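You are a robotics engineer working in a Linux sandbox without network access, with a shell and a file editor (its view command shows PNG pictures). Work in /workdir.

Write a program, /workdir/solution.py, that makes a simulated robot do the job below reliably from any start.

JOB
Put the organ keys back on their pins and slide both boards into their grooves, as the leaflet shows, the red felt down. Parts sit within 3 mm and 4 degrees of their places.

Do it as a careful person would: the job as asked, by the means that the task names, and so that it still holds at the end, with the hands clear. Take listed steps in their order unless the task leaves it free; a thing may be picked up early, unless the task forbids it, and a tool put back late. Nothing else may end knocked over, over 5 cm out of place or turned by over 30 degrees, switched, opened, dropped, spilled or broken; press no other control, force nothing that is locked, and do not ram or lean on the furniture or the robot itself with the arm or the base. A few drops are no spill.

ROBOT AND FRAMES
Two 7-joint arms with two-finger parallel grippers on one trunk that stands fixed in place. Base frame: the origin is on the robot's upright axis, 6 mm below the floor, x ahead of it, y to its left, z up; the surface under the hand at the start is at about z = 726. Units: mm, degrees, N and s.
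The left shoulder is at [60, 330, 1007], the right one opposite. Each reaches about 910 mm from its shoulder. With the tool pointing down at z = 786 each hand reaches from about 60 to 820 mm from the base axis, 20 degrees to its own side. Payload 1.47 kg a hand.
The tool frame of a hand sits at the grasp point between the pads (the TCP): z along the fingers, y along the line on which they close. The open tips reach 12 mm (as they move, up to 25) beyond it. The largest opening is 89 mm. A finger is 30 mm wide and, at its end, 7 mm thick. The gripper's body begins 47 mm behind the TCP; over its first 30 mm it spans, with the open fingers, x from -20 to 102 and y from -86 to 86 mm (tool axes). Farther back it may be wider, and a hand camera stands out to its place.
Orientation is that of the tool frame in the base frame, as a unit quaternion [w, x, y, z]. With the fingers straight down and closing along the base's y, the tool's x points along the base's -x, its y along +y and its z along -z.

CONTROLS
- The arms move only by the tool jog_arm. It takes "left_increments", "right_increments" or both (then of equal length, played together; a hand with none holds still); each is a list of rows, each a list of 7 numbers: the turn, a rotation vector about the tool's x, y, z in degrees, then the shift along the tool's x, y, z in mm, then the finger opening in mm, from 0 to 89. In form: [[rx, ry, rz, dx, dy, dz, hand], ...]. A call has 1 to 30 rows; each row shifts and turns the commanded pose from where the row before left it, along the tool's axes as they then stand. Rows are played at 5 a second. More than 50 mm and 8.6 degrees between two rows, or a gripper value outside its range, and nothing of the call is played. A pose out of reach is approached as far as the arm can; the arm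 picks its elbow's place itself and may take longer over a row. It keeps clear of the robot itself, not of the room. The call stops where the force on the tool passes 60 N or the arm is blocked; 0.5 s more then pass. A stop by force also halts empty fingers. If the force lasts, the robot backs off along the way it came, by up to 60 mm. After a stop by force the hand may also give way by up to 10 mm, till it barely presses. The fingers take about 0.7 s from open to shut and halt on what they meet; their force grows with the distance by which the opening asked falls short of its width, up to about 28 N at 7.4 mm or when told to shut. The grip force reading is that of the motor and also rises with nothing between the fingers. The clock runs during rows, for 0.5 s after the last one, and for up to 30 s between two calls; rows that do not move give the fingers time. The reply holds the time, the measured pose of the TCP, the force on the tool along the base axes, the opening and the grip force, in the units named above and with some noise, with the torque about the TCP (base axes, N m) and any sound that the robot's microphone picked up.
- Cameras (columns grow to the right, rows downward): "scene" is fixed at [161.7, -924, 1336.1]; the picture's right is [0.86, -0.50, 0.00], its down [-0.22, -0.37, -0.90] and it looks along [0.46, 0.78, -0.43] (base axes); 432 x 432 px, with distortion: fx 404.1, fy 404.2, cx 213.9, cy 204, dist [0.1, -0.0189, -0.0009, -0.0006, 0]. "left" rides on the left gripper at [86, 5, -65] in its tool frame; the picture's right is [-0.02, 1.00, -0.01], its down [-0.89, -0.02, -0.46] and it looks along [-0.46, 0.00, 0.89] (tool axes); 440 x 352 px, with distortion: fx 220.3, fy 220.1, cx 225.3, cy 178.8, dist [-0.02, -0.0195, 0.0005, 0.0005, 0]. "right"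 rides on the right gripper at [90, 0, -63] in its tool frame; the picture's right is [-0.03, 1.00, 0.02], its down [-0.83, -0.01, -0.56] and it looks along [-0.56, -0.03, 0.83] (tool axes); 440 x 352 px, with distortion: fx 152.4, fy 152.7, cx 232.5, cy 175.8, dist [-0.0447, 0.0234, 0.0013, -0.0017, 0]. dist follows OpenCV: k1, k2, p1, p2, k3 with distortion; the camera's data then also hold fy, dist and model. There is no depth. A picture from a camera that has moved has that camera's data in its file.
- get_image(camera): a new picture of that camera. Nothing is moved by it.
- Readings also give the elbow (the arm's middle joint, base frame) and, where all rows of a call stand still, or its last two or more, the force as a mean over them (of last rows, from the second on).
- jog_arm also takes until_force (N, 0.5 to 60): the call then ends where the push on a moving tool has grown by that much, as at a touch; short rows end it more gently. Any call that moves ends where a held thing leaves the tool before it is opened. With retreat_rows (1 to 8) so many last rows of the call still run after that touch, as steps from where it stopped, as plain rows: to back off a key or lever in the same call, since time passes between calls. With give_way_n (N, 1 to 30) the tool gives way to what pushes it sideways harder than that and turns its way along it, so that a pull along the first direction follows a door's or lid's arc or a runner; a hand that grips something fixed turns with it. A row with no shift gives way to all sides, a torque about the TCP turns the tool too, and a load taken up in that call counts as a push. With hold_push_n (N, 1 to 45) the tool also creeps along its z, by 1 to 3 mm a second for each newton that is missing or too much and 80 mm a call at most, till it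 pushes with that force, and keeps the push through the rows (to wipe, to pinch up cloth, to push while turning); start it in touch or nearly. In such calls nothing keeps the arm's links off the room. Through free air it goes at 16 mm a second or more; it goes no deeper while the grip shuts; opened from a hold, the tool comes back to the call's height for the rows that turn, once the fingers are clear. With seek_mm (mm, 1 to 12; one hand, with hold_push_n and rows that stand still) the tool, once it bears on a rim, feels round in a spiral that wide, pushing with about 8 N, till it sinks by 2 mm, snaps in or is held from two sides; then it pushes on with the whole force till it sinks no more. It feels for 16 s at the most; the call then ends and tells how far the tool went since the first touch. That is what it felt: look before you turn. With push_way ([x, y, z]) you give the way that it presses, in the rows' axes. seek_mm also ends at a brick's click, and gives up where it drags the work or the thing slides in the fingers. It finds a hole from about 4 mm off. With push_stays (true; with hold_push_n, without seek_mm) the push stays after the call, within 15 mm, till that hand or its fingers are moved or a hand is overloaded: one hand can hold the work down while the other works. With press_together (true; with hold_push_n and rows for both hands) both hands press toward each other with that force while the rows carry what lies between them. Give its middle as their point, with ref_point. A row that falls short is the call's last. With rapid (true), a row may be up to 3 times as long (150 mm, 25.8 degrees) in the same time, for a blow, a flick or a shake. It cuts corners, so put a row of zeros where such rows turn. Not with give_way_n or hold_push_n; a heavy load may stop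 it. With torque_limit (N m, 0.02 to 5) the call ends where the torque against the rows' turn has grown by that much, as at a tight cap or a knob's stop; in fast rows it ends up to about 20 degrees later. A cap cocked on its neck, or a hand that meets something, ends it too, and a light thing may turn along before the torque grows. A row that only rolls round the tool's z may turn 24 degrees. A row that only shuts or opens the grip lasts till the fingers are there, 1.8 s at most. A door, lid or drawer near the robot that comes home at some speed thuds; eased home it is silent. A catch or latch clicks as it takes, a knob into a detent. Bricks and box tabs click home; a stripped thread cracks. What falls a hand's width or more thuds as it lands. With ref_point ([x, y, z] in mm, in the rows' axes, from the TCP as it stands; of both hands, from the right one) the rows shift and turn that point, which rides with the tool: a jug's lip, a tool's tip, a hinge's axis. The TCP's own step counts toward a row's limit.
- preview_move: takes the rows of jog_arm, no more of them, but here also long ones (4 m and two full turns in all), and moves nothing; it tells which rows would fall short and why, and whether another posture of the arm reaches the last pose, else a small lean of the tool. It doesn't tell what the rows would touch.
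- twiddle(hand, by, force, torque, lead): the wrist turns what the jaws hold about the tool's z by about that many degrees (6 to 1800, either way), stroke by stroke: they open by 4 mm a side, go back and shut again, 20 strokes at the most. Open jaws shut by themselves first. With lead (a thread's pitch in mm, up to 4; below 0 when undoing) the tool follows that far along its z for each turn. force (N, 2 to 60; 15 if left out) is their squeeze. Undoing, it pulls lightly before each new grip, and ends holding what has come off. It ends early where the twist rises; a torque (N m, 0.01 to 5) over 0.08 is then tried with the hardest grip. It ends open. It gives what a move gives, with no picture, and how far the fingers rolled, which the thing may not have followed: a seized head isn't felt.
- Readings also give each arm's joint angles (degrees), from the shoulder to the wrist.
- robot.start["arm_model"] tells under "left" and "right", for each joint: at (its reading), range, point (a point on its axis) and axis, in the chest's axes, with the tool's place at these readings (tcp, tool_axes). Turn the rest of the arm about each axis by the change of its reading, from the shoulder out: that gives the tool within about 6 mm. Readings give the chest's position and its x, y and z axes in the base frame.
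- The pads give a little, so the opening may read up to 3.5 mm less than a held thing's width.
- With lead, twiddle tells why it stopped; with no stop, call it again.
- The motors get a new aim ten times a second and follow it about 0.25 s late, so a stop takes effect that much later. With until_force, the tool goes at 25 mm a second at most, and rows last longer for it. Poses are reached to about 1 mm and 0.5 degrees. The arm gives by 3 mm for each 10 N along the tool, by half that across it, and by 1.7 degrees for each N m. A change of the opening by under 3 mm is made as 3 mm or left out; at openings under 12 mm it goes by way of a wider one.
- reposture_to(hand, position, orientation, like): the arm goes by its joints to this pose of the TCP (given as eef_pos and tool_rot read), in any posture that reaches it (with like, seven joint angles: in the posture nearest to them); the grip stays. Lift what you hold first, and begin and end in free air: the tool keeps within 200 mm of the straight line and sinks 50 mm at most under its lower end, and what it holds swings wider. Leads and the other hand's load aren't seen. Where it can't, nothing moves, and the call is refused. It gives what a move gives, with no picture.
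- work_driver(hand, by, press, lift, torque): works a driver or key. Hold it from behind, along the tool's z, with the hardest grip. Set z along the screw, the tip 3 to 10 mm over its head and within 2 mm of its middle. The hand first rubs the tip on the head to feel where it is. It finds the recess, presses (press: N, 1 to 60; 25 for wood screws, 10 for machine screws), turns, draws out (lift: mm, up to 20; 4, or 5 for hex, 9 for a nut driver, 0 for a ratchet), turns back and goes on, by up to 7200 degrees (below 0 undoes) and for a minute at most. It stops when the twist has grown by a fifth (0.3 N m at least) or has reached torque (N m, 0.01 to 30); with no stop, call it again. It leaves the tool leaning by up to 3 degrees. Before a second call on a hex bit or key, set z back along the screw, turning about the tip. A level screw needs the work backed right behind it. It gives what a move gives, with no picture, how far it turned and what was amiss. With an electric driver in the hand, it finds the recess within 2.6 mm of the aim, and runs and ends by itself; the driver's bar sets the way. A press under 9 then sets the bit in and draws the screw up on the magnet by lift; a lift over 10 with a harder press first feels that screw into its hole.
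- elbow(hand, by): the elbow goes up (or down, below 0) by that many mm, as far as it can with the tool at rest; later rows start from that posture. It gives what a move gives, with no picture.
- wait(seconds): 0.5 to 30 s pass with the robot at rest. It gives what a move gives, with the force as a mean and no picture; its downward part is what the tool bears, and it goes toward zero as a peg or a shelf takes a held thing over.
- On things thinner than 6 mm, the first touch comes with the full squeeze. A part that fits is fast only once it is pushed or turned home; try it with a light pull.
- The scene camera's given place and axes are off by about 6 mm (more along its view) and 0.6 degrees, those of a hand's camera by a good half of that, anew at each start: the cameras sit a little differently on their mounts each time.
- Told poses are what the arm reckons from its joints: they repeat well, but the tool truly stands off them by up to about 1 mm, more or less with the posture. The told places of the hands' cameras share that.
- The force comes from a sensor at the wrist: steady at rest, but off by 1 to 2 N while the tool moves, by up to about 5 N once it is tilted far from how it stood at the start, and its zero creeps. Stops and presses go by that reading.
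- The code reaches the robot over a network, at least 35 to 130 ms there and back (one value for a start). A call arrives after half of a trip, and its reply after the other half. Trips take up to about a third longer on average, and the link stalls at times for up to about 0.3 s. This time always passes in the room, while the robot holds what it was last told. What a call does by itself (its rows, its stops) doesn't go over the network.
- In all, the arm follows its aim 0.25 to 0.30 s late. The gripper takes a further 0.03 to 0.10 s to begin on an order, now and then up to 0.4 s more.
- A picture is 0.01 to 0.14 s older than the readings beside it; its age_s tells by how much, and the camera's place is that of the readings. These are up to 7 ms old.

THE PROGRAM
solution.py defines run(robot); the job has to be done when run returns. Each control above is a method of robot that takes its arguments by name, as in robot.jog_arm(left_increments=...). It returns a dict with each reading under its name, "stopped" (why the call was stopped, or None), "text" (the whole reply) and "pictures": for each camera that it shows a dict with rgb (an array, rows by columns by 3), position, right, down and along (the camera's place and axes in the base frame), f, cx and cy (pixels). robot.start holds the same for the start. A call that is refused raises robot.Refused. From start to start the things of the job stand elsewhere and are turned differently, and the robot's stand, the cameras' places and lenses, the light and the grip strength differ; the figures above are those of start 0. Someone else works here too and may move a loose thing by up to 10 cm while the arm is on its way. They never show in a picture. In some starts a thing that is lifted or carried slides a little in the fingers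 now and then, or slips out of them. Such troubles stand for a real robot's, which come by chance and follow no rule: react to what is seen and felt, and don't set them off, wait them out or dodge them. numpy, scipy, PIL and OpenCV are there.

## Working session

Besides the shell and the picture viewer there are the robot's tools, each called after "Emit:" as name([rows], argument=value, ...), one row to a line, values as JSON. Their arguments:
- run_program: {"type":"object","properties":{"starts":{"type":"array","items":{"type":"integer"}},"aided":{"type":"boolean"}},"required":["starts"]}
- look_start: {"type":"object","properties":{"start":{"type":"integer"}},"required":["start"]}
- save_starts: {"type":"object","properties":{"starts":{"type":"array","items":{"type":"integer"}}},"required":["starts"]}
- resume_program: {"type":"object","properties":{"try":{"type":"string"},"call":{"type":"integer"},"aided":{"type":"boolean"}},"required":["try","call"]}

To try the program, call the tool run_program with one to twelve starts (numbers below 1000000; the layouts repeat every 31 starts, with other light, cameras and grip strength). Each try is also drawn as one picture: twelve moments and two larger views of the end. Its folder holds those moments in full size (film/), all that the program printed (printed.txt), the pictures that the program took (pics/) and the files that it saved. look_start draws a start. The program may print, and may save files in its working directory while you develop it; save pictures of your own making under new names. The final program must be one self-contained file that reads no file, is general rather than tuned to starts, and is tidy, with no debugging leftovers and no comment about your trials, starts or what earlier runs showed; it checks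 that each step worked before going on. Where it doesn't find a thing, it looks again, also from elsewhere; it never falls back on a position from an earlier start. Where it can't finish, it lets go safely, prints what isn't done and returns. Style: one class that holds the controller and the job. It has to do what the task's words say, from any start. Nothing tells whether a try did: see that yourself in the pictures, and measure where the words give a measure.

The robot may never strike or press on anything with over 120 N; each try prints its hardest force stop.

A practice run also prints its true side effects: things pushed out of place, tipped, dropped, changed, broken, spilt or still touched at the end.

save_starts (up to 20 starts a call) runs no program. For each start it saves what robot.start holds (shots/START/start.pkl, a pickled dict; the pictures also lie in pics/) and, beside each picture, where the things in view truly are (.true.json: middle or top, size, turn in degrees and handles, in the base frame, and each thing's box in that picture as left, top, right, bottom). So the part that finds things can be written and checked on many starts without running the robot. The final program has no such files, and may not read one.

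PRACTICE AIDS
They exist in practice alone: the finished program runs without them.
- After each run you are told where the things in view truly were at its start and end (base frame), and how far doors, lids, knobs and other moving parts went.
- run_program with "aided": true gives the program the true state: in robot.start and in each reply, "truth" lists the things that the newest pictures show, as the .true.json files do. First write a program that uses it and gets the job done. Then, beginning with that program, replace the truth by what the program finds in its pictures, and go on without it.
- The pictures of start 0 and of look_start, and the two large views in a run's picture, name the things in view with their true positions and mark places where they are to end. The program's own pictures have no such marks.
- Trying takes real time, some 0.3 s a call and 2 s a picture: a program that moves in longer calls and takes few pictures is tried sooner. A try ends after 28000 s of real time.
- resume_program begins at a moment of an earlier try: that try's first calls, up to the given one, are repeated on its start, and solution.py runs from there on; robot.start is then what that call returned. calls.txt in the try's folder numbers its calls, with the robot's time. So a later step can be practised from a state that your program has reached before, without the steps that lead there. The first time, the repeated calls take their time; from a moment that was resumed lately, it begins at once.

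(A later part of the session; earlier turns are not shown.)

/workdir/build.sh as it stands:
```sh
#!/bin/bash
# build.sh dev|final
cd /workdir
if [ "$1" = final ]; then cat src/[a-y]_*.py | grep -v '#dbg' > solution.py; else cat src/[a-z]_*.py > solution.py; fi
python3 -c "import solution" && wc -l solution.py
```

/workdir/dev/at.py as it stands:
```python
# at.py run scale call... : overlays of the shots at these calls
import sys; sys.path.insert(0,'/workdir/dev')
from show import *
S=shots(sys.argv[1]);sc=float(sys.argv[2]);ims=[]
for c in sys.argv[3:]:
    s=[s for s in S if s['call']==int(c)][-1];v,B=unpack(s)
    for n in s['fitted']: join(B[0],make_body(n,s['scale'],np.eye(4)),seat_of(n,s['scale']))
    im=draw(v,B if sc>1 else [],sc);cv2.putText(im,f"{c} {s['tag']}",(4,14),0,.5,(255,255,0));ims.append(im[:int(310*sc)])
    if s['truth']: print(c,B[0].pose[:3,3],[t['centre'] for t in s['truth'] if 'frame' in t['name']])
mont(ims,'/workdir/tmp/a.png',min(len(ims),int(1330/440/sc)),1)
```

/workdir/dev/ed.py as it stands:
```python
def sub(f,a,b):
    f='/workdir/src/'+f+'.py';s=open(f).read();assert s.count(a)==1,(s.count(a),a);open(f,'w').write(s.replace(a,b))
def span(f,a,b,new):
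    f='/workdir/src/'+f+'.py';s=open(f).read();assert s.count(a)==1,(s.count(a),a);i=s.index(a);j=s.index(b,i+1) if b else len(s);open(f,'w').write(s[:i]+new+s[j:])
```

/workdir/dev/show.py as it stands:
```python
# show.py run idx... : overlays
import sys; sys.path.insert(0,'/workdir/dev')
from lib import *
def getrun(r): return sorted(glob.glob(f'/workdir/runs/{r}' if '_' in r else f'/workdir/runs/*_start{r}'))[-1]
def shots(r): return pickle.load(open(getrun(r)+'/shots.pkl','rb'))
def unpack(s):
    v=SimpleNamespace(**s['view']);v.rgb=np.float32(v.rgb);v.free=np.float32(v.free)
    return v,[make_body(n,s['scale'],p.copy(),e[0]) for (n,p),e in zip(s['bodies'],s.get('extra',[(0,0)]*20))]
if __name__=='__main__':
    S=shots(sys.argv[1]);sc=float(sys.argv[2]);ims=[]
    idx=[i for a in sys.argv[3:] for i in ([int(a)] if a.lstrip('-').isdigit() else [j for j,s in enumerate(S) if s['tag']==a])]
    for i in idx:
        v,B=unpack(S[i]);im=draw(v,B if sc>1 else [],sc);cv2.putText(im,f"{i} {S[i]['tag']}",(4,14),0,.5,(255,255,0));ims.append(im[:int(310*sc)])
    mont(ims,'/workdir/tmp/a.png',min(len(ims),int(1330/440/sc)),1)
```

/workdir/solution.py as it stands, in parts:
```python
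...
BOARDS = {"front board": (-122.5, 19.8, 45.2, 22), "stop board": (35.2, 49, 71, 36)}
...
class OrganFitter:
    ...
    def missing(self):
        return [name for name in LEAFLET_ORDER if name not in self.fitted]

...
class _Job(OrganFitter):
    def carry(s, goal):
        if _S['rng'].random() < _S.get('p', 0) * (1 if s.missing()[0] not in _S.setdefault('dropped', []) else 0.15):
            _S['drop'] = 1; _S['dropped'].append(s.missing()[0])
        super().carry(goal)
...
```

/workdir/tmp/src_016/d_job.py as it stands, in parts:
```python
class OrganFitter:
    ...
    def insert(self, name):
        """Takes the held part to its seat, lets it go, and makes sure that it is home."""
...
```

View /workdir/tmp/a.png

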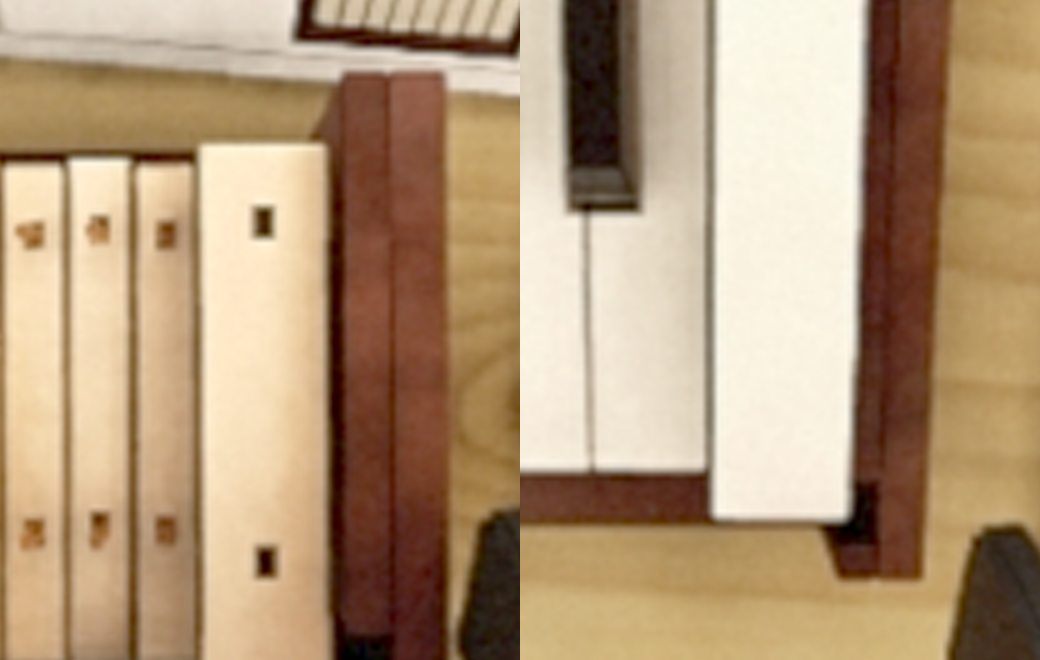

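```bash
cd /workdir
python3 - <<'EOF'
import sys; sys.path.insert(0,'/workdir/dev')
from ed import *
sub('z_dev',"_S.get('p', 0) * (1 if","_S.get('p', 0) * (4 if s.missing()[0] in BOARDS else 1) * (1 if")
sub('z_dev',"else 0.15)","else 0.1)")
EOF
./build.sh dev && echo "_S['p']=0.2" >> solution.py; sed -i "s/elif w\[1\]=='WOUND': out.append(w\[0\]+':W')/elif w[1]=='WOUND': pass/; s/out.append(f\"{w\[0\]}:\[{w\[2\]}\]\"+' '.join(x for x in w\[3:\] if x not in('the','part','board'))\[:34\])/out.append(f\"{w[0]}:[{w[2]}]\"+' '.join(x for x in w[3:] if x not in('the','part','board','is','out','of','fingers','something','its','aim'))[:22])/" S; ./S 024 31
```

```text
1356 solution.py
== 024_start31 113:[D#]slipped g.66/90 g.63/90 H 165:[D#]no longer where it was g.63/90 g.58/90 H g.51 260:[D#]slipped g.61/180 g.73/180 H g.65/270 H g.54 PC28 596:[E]slipped g.71 g.69 END 914 real 2228
```

Emit:
run_program(starts=[8,9,11,12,14,17,19,36], aided=true)

```text
start 8: the program ran to its end; ended at 1918 s after 877 calls; force stops 0; side effects: none; picture: runs/027_start8/film.png
truly, at the start (base frame, mm): key frame middle [695.0, -79.0, 746.0], turned -91.0 degrees; white organ key middle [659.0, 300.0, 725.0], turned 85.0 degrees; black organ key middle [834.0, 239.0, 730.0], turned -174.0 degrees; white organ key middle [647.0, 193.0, 725.0], turned 83.0 degrees; black organ key middle [831.0, -356.0, 730.0], turned -172.0 degrees; white organ key middle [690.0, -485.0, 725.0], turned 89.0 degrees; white organ key middle [645.0, 92.0, 725.0], turned 85.0 degrees; black organ key middle [677.0, -299.0, 730.0], turned -83.0 degrees; white organ key middle [652.0, 357.0, 725.0], turned 92.0 degrees; black organ key middle [683.0, -392.0, 730.0], turned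 -81.0 degrees; white organ key middle [645.0, 145.0, 725.0], turned 89.0 degrees; black organ key middle [714.0, -419.0, 730.0], turned 104.0 degrees; white organ key middle [655.0, 250.0, 725.0], turned -97.0 degrees; white organ key middle [691.0, -544.0, 725.0], turned 94.0 degrees; low front board middle [655.0, -267.0, 727.0], turned -172.0 degrees; felted stop board middle [674.0, -345.0, 734.0], turned 4.0 degrees
truly, at the end (base frame, mm): key frame middle [695.0, -79.0, 746.0], turned -91.0 degrees; white organ key middle [701.0, -67.0, 748.0], turned -91.0 degrees; black organ key middle [727.0, -103.0, 754.0], turned -91.0 degrees; white organ key middle [702.0, -20.0, 748.0], turned -92.0 degrees; black organ key middle [726.0, -129.0, 754.0], turned -91.0 degrees; white organ key middle [700.0, -136.0, 748.0], turned -91.0 degrees; white organ key middle [704.0, 2.0, 748.0], turned -92.0 degrees; black organ key middle [729.0, -36.0, 754.0], turned -92.0 degrees; white organ key middle [701.0, -90.0, 748.0], turned -91.0 degrees; black organ key middle [729.0, -7.0, 754.0], turned -92.0 degrees; white organ key middle [701.0, -114.0, 748.0], turned -91.0 degrees; black organ key middle [728.0, -76.0, 754.0], turned -91.0 degrees; white organ key middle [702.0, -44.0, 748.0], turned -91.0 degrees; white organ key middle [700.0, -160.0, 748.0], turned -91.0 degrees; low front board middle [575.0, -76.0, 741.0], turned -91.0 degrees; felted stop board middle [729.0, -80.0, 776.0], turned 89.0 degrees
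All keys and both boards are in place.

start 9: the program ran to its end; ended at 2653 s after 1161 calls; force stops 0; side effects: none; picture: runs/027_start9/film.png
truly, at the start (base frame, mm): key frame middle [659.0, -55.0, 759.0], turned -80.0 degrees; white organ key middle [685.0, 335.0, 735.0], turned 87.0 degrees; black organ key middle [707.0, -227.0, 741.0], turned 100.0 degrees; white organ key middle [680.0, 240.0, 735.0], turned 87.0 degrees; black organ key middle [847.0, -339.0, 741.0], turned -174.0 degrees; white organ key middle [717.0, -427.0, 735.0], turned 96.0 degrees; white organ key middle [673.0, 146.0, 735.0], turned 87.0 degrees; black organ key middle [832.0, 264.0, 741.0], turned 176.0 degrees; white organ key middle [688.0, 382.0, 735.0], turned 87.0 degrees; black organ key middle [719.0, -344.0, 741.0], turned 96.0 degrees; white organ key middle [677.0, 193.0, 735.0], turned 83.0 degrees; black organ key middle [717.0, -375.0, 741.0], turned 95.0 degrees; white organ key middle [682.0, 288.0, 735.0], turned 87.0 degrees; white organ key middle [721.0, -475.0, 735.0], turned 96.0 degrees; low front board middle [711.0, -266.0, 738.0], turned -171.0 degrees; felted stop board middle [707.0, -313.0, 745.0], turned 7.0 degrees
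truly, at the end (base frame, mm): key frame middle [659.0, -55.0, 759.0], turned -80.0 degrees; white organ key middle [665.0, -43.0, 761.0], turned -79.0 degrees; black organ key middle [686.0, -4.0, 767.0], turned -80.0 degrees; white organ key middle [656.0, 7.0, 761.0], turned -80.0 degrees; black organ key middle [699.0, -74.0, 767.0], turned -79.0 degrees; white organ key middle [660.0, -18.0, 761.0], turned -79.0 degrees; white organ key middle [651.0, 31.0, 761.0], turned -80.0 degrees; black organ key middle [704.0, -101.0, 767.0], turned -80.0 degrees; white organ key middle [669.0, -66.0, 761.0], turned -79.0 degrees; black organ key middle [694.0, -46.0, 767.0], turned -79.0 degrees; white organ key middle [673.0, -91.0, 761.0], turned -80.0 degrees; black organ key middle [680.0, 27.0, 767.0], turned -80.0 degrees; white organ key middle [677.0, -116.0, 761.0], turned -79.0 degrees; white organ key middle [682.0, -140.0, 761.0], turned -80.0 degrees; low front board middle [533.0, -78.0, 753.0], turned 100.0 degrees; felted stop board middle [696.0, -49.0, 791.0], turned 100.0 degrees
All keys and both boards are in place.

start 11: the program ran to its end; ended at 4320 s after 1860 calls; force stops 0; side effects: none; picture: runs/027_start11/film.png
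truly, at the start (base frame, mm): key frame middle [640.0, 43.0, 756.0], turned -101.0 degrees; white organ key middle [769.0, 395.0, 734.0], turned 72.0 degrees; black organ key middle [661.0, -132.0, 740.0], turned 95.0 degrees; white organ key middle [736.0, 289.0, 734.0], turned 70.0 degrees; black organ key middle [676.0, -189.0, 740.0], turned -84.0 degrees; white organ key middle [671.0, -340.0, 734.0], turned -85.0 degrees; white organ key middle [700.0, 198.0, 734.0], turned 70.0 degrees; black organ key middle [813.0, -254.0, 740.0], turned -175.0 degrees; white organ key middle [776.0, 434.0, 734.0], turned 71.0 degrees; black organ key middle [679.0, -254.0, 740.0], turned 97.0 degrees; white organ key middle [715.0, 257.0, 734.0], turned 71.0 degrees; black organ key middle [876.0, 255.0, 740.0], turned 156.0 degrees; white organ key middle [756.0, 344.0, 734.0], turned 67.0 degrees; white organ key middle [676.0, -387.0, 734.0], turned -84.0 degrees; low front board middle [684.0, -218.0, 736.0], turned 5.0 degrees; felted stop board middle [680.0, -296.0, 743.0], turned 6.0 degrees
truly, at the end (base frame, mm): key frame middle [640.0, 43.0, 756.0], turned -101.0 degrees; white organ key middle [648.0, 54.0, 758.0], turned -101.0 degrees; black organ key middle [679.0, 79.0, 764.0], turned -100.0 degrees; white organ key middle [657.0, 99.0, 758.0], turned -100.0 degrees; black organ key middle [685.0, 109.0, 764.0], turned -100.0 degrees; white organ key middle [652.0, 76.0, 758.0], turned -101.0 degrees; white organ key middle [661.0, 121.0, 758.0], turned -100.0 degrees; black organ key middle [668.0, 14.0, 764.0], turned -101.0 degrees; white organ key middle [644.0, 31.0, 758.0], turned -101.0 degrees; black organ key middle [672.0, 40.0, 764.0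], turned -101.0 degrees; white organ key middle [640.0, 7.0, 758.0], turned -101.0 degrees; black organ key middle [662.0, -12.0, 764.0], turned -100.0 degrees; white organ key middle [635.0, -16.0, 758.0], turned -101.0 degrees; white organ key middle [631.0, -39.0, 758.0], turned -101.0 degrees; low front board middle [520.0, 65.0, 750.0], turned -101.0 degrees; felted stop board middle [674.0, 36.0, 786.0], turned -101.0 degrees
All keys and both boards are in place.

start 12: the program ran to its end; ended at 2445 s after 1039 calls; force stops 0; side effects: none; picture: runs/027_start12/film.png
truly, at the start (base frame, mm): key frame middle [628.0, 50.0, 750.0], turned -89.0 degrees; white organ key middle [534.0, 309.0, 727.0], turned 180.0 degrees; black organ key middle [601.0, 486.0, 733.0], turned 89.0 degrees; white organ key middle [651.0, 323.0, 727.0], turned 7.0 degrees; black organ key middle [532.0, -289.0, 733.0], turned 177.0 degrees; white organ key middle [714.0, -296.0, 727.0], turned -174.0 degrees; white organ key middle [776.0, 321.0, 727.0], turned -176.0 degrees; black organ key middle [636.0, -130.0, 733.0], turned -101.0 degrees; white organ key middle [498.0, 316.0, 727.0], turned -179.0 degrees; black organ key middle [617.0, -285.0, 733.0], turned 171.0 degrees; white organ key middle [711.0, 321.0, 727.0], turned -179.0 degrees; black organ key middle [661.0, -260.0, 733.0], turned 180.0 degrees; white organ key middle [586.0, 320.0, 727.0], turned -6.0 degrees; white organ key middle [759.0, -296.0, 727.0], turned -180.0 degrees; low front board middle [481.0, -270.0, 729.0], turned 90.0 degrees; felted stop board middle [568.0, -290.0, 736.0], turned 83.0 degrees
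truly, at the end (base frame, mm): key frame middle [628.0, 50.0, 750.0], turned -89.0 degrees; white organ key middle [633.0, 138.0, 752.0], turned -89.0 degrees; black organ key middle [665.0, -1.0, 758.0], turned -89.0 degrees; white organ key middle [634.0, 113.0, 752.0], turned -89.0 degrees; black organ key middle [662.0, 98.0, 758.0], turned -89.0 degrees; white organ key middle [637.0, -12.0, 752.0], turned -88.0 degrees; white organ key middle [634.0, 64.0, 752.0], turned -89.0 degrees; black organ key middle [661.0, 129.0, 758.0], turned -89.0 degrees; white organ key middle [635.0, 38.0, 752.0], turned -89.0 degrees; black organ key middle [663.0, 54.0, 758.0], turned -89.0 degrees; white organ key middle [636.0, 14.0, 752.0], turned -89.0 degrees; black organ key middle [664.0, 27.0, 758.0], turned -89.0 degrees; white organ key middle [635.0, 88.0, 752.0], turned -89.0 degrees; white organ key middle [638.0, -37.0, 752.0], turned -89.0 degrees; low front board middle [499.0, 48.0, 744.0], turned 91.0 degrees; felted stop board middle [664.0, 52.0, 782.0], turned 91.0 degrees
All keys and both boards are in place.

start 14: the program ran to its end; ended at 3167 s after 1490 calls; force stops 0; side effects: none; picture: runs/027_start14/film.png
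truly, at the start (base frame, mm): key frame middle [614.0, -94.0, 761.0], turned -90.0 degrees; white organ key middle [618.0, 288.0, 741.0], turned 80.0 degrees; black organ key middle [759.0, -402.0, 746.0], turned 169.0 degrees; white organ key middle [600.0, 197.0, 741.0], turned 85.0 degrees; black organ key middle [776.0, 191.0, 746.0], turned -9.0 degrees; white organ key middle [596.0, -472.0, 741.0], turned 91.0 degrees; white organ key middle [597.0, 92.0, 741.0], turned 86.0 degrees; black organ key middle [633.0, -334.0, 746.0], turned 88.0 degrees; white organ key middle [605.0, 362.0, 741.0], turned 86.0 degrees; black organ key middle [611.0, -381.0, 746.0], turned 103.0 degrees; white organ key middle [595.0, 147.0, 741.0], turned 85.0 degrees; black organ key middle [630.0, -428.0, 746.0], turned 91.0 degrees; white organ key middle [618.0, 239.0, 741.0], turned -101.0 degrees; white organ key middle [613.0, -513.0, 741.0], turned 92.0 degrees; low front board middle [615.0, -253.0, 743.0], turned -1.0 degrees; felted stop board middle [647.0, -300.0, 749.0], turned -9.0 degrees
truly, at the end (base frame, mm): key frame middle [614.0, -93.0, 761.0], turned -90.0 degrees; white organ key middle [621.0, -83.0, 763.0], turned -90.0 degrees; black organ key middle [646.0, -24.0, 768.0], turned -90.0 degrees; white organ key middle [620.0, -39.0, 763.0], turned -90.0 degrees; black organ key middle [645.0, -140.0, 768.0], turned -91.0 degrees; white organ key middle [621.0, -149.0, 763.0], turned -90.0 degrees; white organ key middle [621.0, -16.0, 763.0], turned -90.0 degrees; black organ key middle [646.0, -53.0, 768.0], turned -89.0 degrees; white organ key middle [620.0, -105.0, 763.0], turned -90.0 degrees; black organ key middle [646.0, -90.0, 768.0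], turned -90.0 degrees; white organ key middle [621.0, -126.0, 763.0], turned -90.0 degrees; black organ key middle [646.0, -115.0, 768.0], turned -90.0 degrees; white organ key middle [621.0, -61.0, 763.0], turned -89.0 degrees; white organ key middle [621.0, -171.0, 763.0], turned -90.0 degrees; low front board middle [461.0, -102.0, 732.0], turned 91.0 degrees; felted stop board middle [647.0, -300.0, 749.0], turned -9.0 degrees
Not done: front board, stop board (the part is no longer where it was).

start 17: the program ran to its end; ended at 3517 s after 1538 calls; force stops 0; side effects: none; picture: runs/027_start17/film.png
truly, at the start (base frame, mm): key frame middle [655.0, -140.0, 761.0], turned -103.0 degrees; white organ key middle [730.0, 236.0, 737.0], turned 78.0 degrees; black organ key middle [657.0, -331.0, 743.0], turned 91.0 degrees; white organ key middle [709.0, 140.0, 737.0], turned 75.0 degrees; black organ key middle [639.0, -368.0, 743.0], turned -95.0 degrees; white organ key middle [608.0, -522.0, 737.0], turned 84.0 degrees; white organ key middle [689.0, 45.0, 737.0], turned 78.0 degrees; black organ key middle [766.0, -463.0, 743.0], turned -6.0 degrees; white organ key middle [740.0, 283.0, 737.0], turned 78.0 degrees; black organ key middle [649.0, -435.0, 743.0], turned 82.0 degrees; white organ key middle [698.0, 80.0, 737.0], turned 80.0 degrees; black organ key middle [617.0, -473.0, 743.0], turned 78.0 degrees; white organ key middle [719.0, 188.0, 737.0], turned 78.0 degrees; white organ key middle [612.0, -571.0, 737.0], turned 77.0 degrees; low front board middle [641.0, -400.0, 739.0], turned 174.0 degrees; felted stop board middle [871.0, 138.0, 746.0], turned 83.0 degrees
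truly, at the end (base frame, mm): key frame middle [655.0, -140.0, 761.0], turned -103.0 degrees; white organ key middle [682.0, -57.0, 763.0], turned -103.0 degrees; black organ key middle [700.0, -103.0, 769.0], turned -103.0 degrees; white organ key middle [677.0, -82.0, 763.0], turned -103.0 degrees; black organ key middle [707.0, -71.0, 769.0], turned -104.0 degrees; white organ key middle [671.0, -105.0, 763.0], turned -103.0 degrees; white organ key middle [665.0, -129.0, 763.0], turned -103.0 degrees; black organ key middle [678.0, -200.0, 769.0], turned -103.0 degrees; white organ key middle [660.0, -154.0, 763.0], turned -103.0 degrees; black organ key middle [691.0, -145.0, 769.0], turned -103.0 degrees; white organ key middle [653.0, -179.0, 763.0], turned -103.0 degrees; black organ key middle [685.0, -173.0, 769.0], turned -102.0 degrees; white organ key middle [650.0, -203.0, 763.0], turned -103.0 degrees; white organ key middle [644.0, -228.0, 763.0], turned -103.0 degrees; low front board middle [529.0, -112.0, 754.0], turned -103.0 degrees; felted stop board middle [691.0, -148.0, 793.0], turned 77.0 degrees
All keys and both boards are in place.

start 19: the program ran to its end; ended at 3023 s after 1411 calls; force stops 0; side effects: none; picture: runs/027_start19/film.png
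truly, at the start (base frame, mm): key frame middle [672.0, -119.0, 749.0], turned -84.0 degrees; white organ key middle [618.0, 280.0, 730.0], turned 83.0 degrees; black organ key middle [722.0, -297.0, 735.0], turned -79.0 degrees; white organ key middle [635.0, 166.0, 730.0], turned 97.0 degrees; black organ key middle [858.0, -413.0, 735.0], turned 26.0 degrees; white organ key middle [722.0, -492.0, 730.0], turned 99.0 degrees; white organ key middle [651.0, 61.0, 730.0], turned 93.0 degrees; black organ key middle [785.0, 209.0, 735.0], turned 175.0 degrees; white organ key middle [605.0, 326.0, 730.0], turned 95.0 degrees; black organ key middle [739.0, -417.0, 735.0], turned 101.0 degrees; white organ key middle [648.0, 110.0, 730.0], turned 94.0 degrees; black organ key middle [733.0, -452.0, 735.0], turned 100.0 degrees; white organ key middle [634.0, 226.0, 730.0], turned 93.0 degrees; white organ key middle [738.0, -552.0, 730.0], turned -80.0 degrees; low front board middle [700.0, -333.0, 731.0], turned -164.0 degrees; felted stop board middle [710.0, -375.0, 738.0], turned -172.0 degrees
truly, at the end (base frame, mm): key frame middle [671.0, -119.0, 749.0], turned -84.0 degrees; white organ key middle [677.0, -108.0, 751.0], turned -84.0 degrees; black organ key middle [696.0, -48.0, 756.0], turned -85.0 degrees; white organ key middle [672.0, -64.0, 751.0], turned -84.0 degrees; black organ key middle [707.0, -162.0, 756.0], turned -85.0 degrees; white organ key middle [683.0, -173.0, 751.0], turned -84.0 degrees; white organ key middle [670.0, -43.0, 751.0], turned -85.0 degrees; black organ key middle [704.0, -137.0, 756.0], turned -85.0 degrees; white organ key middle [679.0, -129.0, 751.0], turned -84.0 degrees; black organ key middle [702.0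, -113.0, 756.0], turned -84.0 degrees; white organ key middle [680.0, -151.0, 751.0], turned -84.0 degrees; black organ key middle [699.0, -76.0, 756.0], turned -84.0 degrees; white organ key middle [675.0, -86.0, 751.0], turned -84.0 degrees; white organ key middle [686.0, -195.0, 751.0], turned -84.0 degrees; low front board middle [559.0, -130.0, 744.0], turned -84.0 degrees; felted stop board middle [703.0, -116.0, 777.0], turned -84.0 degrees
All keys and both boards are in place.

start 36: the program ran to its end; ended at 510 s after 228 calls; force stops 0; side effects: none; picture: runs/027_start36/film.png
truly, at the start (base frame, mm): key frame middle [601.0, -62.0, 751.0], turned -73.0 degrees; white organ key middle [616.0, 344.0, 728.0], turned 96.0 degrees; black organ key middle [671.0, -229.0, 734.0], turned 93.0 degrees; white organ key middle [625.0, 249.0, 728.0], turned -80.0 degrees; black organ key middle [829.0, -334.0, 734.0], turned -172.0 degrees; white organ key middle [705.0, -433.0, 728.0], turned 97.0 degrees; white organ key middle [636.0, 155.0, 728.0], turned -84.0 degrees; black organ key middle [691.0, -315.0, 734.0], turned 98.0 degrees; white organ key middle [608.0, 390.0, 728.0], turned 92.0 degrees; black organ key middle [703.0, -341.0, 734.0], turned 98.0 degrees; white organ key middle [630.0, 204.0, 728.0], turned 96.0 degrees; black organ key middle [762.0, 287.0, 734.0], turned 6.0 degrees; white organ key middle [619.0, 295.0, 728.0], turned 94.0 degrees; white organ key middle [707.0, -471.0, 728.0], turned 97.0 degrees; low front board middle [693.0, -265.0, 730.0], turned 8.0 degrees; felted stop board middle [707.0, -392.0, 738.0], turned -169.0 degrees
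truly, at the end (base frame, mm): key frame middle [601.0, -62.0, 751.0], turned -73.0 degrees; white organ key middle [616.0, 344.0, 728.0], turned 96.0 degrees; black organ key middle [671.0, -229.0, 734.0], turned 93.0 degrees; white organ key middle [625.0, 249.0, 728.0], turned -80.0 degrees; black organ key middle [829.0, -334.0, 734.0], turned -172.0 degrees; white organ key middle [705.0, -433.0, 728.0], turned 97.0 degrees; white organ key middle [636.0, 155.0, 728.0], turned -84.0 degrees; black organ key middle [691.0, -315.0, 734.0], turned 98.0 degrees; white organ key middle [608.0, 390.0, 728.0], turned 92.0 degrees; black organ key middle [703.0, -341.0, 734.0], turned 98.0 degrees; white organ key middle [630.0, 204.0, 728.0], turned 96.0 degrees; black organ key middle [367.0, -62.0, 728.0], turned -165.0 degrees; white organ key middle [619.0, 295.0, 728.0], turned 94.0 degrees; white organ key middle [707.0, -471.0, 728.0], turned 97.0 degrees; low front board middle [693.0, -265.0, 730.0], turned 8.0 degrees; felted stop board middle [707.0, -392.0, 738.0], turned -169.0 degrees
Not done: C#, D#, F#, G#, A#, C, D, E, F, G, A, B, C', front board, stop board (the arm fell short of its aim).
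```

```bash
cd /workdir && ./S 027 && wc -l src/*.py
```

```text
== 027_start8 77:DROP g.56/270 g.65/270 H g.54 211:DROP g.63/270 g.63/270 H g.52 427:DROP g.69 g.66 648:DROP g.55/90 g.54/90 H g.69 END 877 real 2292
== 027_start9 150:DROP g.57 g.61 364:[E]no longer where it was 416:DROP g.56/270 g.6/270 H 465:[E]slipped g.61/180 g.64/180 H 519:DROP g.77 g.76 634:DROP g.59 g.71 757:[B]slipped g.73 g.73 850:DROP g.74 g.78 929:DROP g.68/90 g.62/90 H g.56 1050:DROP g.64/90 g.67/90 H g.43 END 1161 real 3162
== 027_start11 73:DROP g.56/180 g.66/180 H g.67/270 H g.49 261:[F#]slipped g.49 g.49 372:[A#]slipped g.71/270 g.67/270 H 430:DROP g.69/270 g.66/270 H g.48 548:DROP g.74 g.81 661:DROP g.64 g.66 749:[F]slipped g.57/180 g.64/180 H g.44/270 H g.72 881:DROP g.51/90 g.62/90 H g.66 1031:DROP g.63/90 g.64/90 H g.64 1192:DROP g.64 g.64 1265:DROP g.69 g.62 1319:DROP g.64 g.62 1373:DROP g.56/90 g.54/90 H g.58 1462:DROP g.53 1504:DROP g.46/270 1532:[stop]slipped g.45/90 g.49/90 H 1588:[stop]slipped g.61/90 g.57/270 H 1661:DROP g.29 g.3 g.31 g.25 g.16/270 g.16/90 g.16 g.14 g.15/90 g.14/270 g.12 g.46 END 1860 real 5180
== 027_start12 97:DROP g.63/270 g.72/270 H 140:[D#]no longer where it was g.66/270 g.72/270 H g.61 365:DROP g.79 g.79 500:DROP g.52/270 g.63/270 H g.73 618:DROP g.61/270 g.64/270 H g.76 PC'28 777:DROP g.64/90 g.67/90 H g.66 907:DROP g.45 933:[stop]met beside g.32 g.37 g.46 979:[stop]met beside g.32 g.37 g.17 g.42 END 1039 real 3096
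== 027_start14 178:DROP g.63/90 g.53/90 H g.48 352:DROP g.53/90 g.49/90 H g.61 465:DROP g.63 g.65 682:DROP g.73 g.61 760:DROP g.31/90 g.24/90 g.29/90 g.26/90 g.29/90 g.23/90 g.27/90 g.32/90 g.33/90 g.36/90 g.31/90 907:[front]no longer where it was g.22/90 g.23/90 g.29/90 g.36/90 g.48/90 979:[front]met beside g.2/90 g.25/90 g.28 g.25/90 g.33/90 g.24/90 g.24/90 g.31/90 g.32/90 g.3/90 g.34/90 1118:[front]no longer where it was g.26/90 g.25/90 g.43/90 1164:[front]met beside g.22/90 g.24/90 g.26 g.25/90 g.3/90 g.26/90 g.23/90 g.34/90 g.31/90 g.32/90 g.37/90 1303:[front]no longer where it was g.24/90 g.26/90 g.45/90 1349:[front]met beside g.2/90 g.22/90 g.3/90 g.25/90 g.27/90 g.26/90 g.24/90 g.32/90 g.32/90 g.31/90 g.36/90 1488:[front]no longer where it was END 1490 real 3571
== 027_start17 119:DROP g.45/90 g.5/90 H g.52 210:[D#]it found no way there; g.51 241:[D#]it found no way there; g.52 421:[C]did not close on g.65 g.67 480:DROP g.67 g.69 575:DROP g.56 g.67 653:DROP g.54/180 g.48/180 H g.44/90 H g.67 809:DROP g.43/270 g.45/270 H g.59 932:DROP g.56 g.68 1030:DROP g.46/270 g.49/270 H g.59 PC'28 1212:DROP g.49 g.51 1306:DROP g.48/90 g.5/270 H 1362:DROP g.51/270 g.47/90 H 1421:DROP g.48/270 g.51/90 H g.42 END 1538 real 4229
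== 027_start19 182:DROP g.6/270 g.61/270 H 238:[G#]slipped g.64/270 g.6/270 H g.57 345:DROP g.63/270 g.61/270 H 393:[A#]did not close on g.61/270 g.59/270 H g.57 531:DROP g.39/90 g.58/90 H g.72 677:DROP g.49/90 747:DROP g.61/270 g.55/270 H g.69 g.45/90 H 925:DROP g.45/90 g.46/90 H g.71 1104:DROP g.47 g.57 1189:[stop]slipped g.44 1219:DROP g.41 g.38 g.38 g.36 g.34 g.17 g.22 g.19 g.3 g.17/90 g.17/270 g.23/90 END 1411 real 3566
== 027_start36 86:[C#]slipped 106:[C#]arm fell short 126:[C#]arm fell short 146:[C#]arm fell short 166:[C#]arm fell short 186:[C#]arm fell short 206:[C#]arm fell short 226:[C#]arm fell short END 228 real 536
   51 src/a_geometry.py
  300 src/b_models.py
  300 src/c_parts.py
  642 src/d_job.py
   63 src/z_dev.py
 1356 total
```

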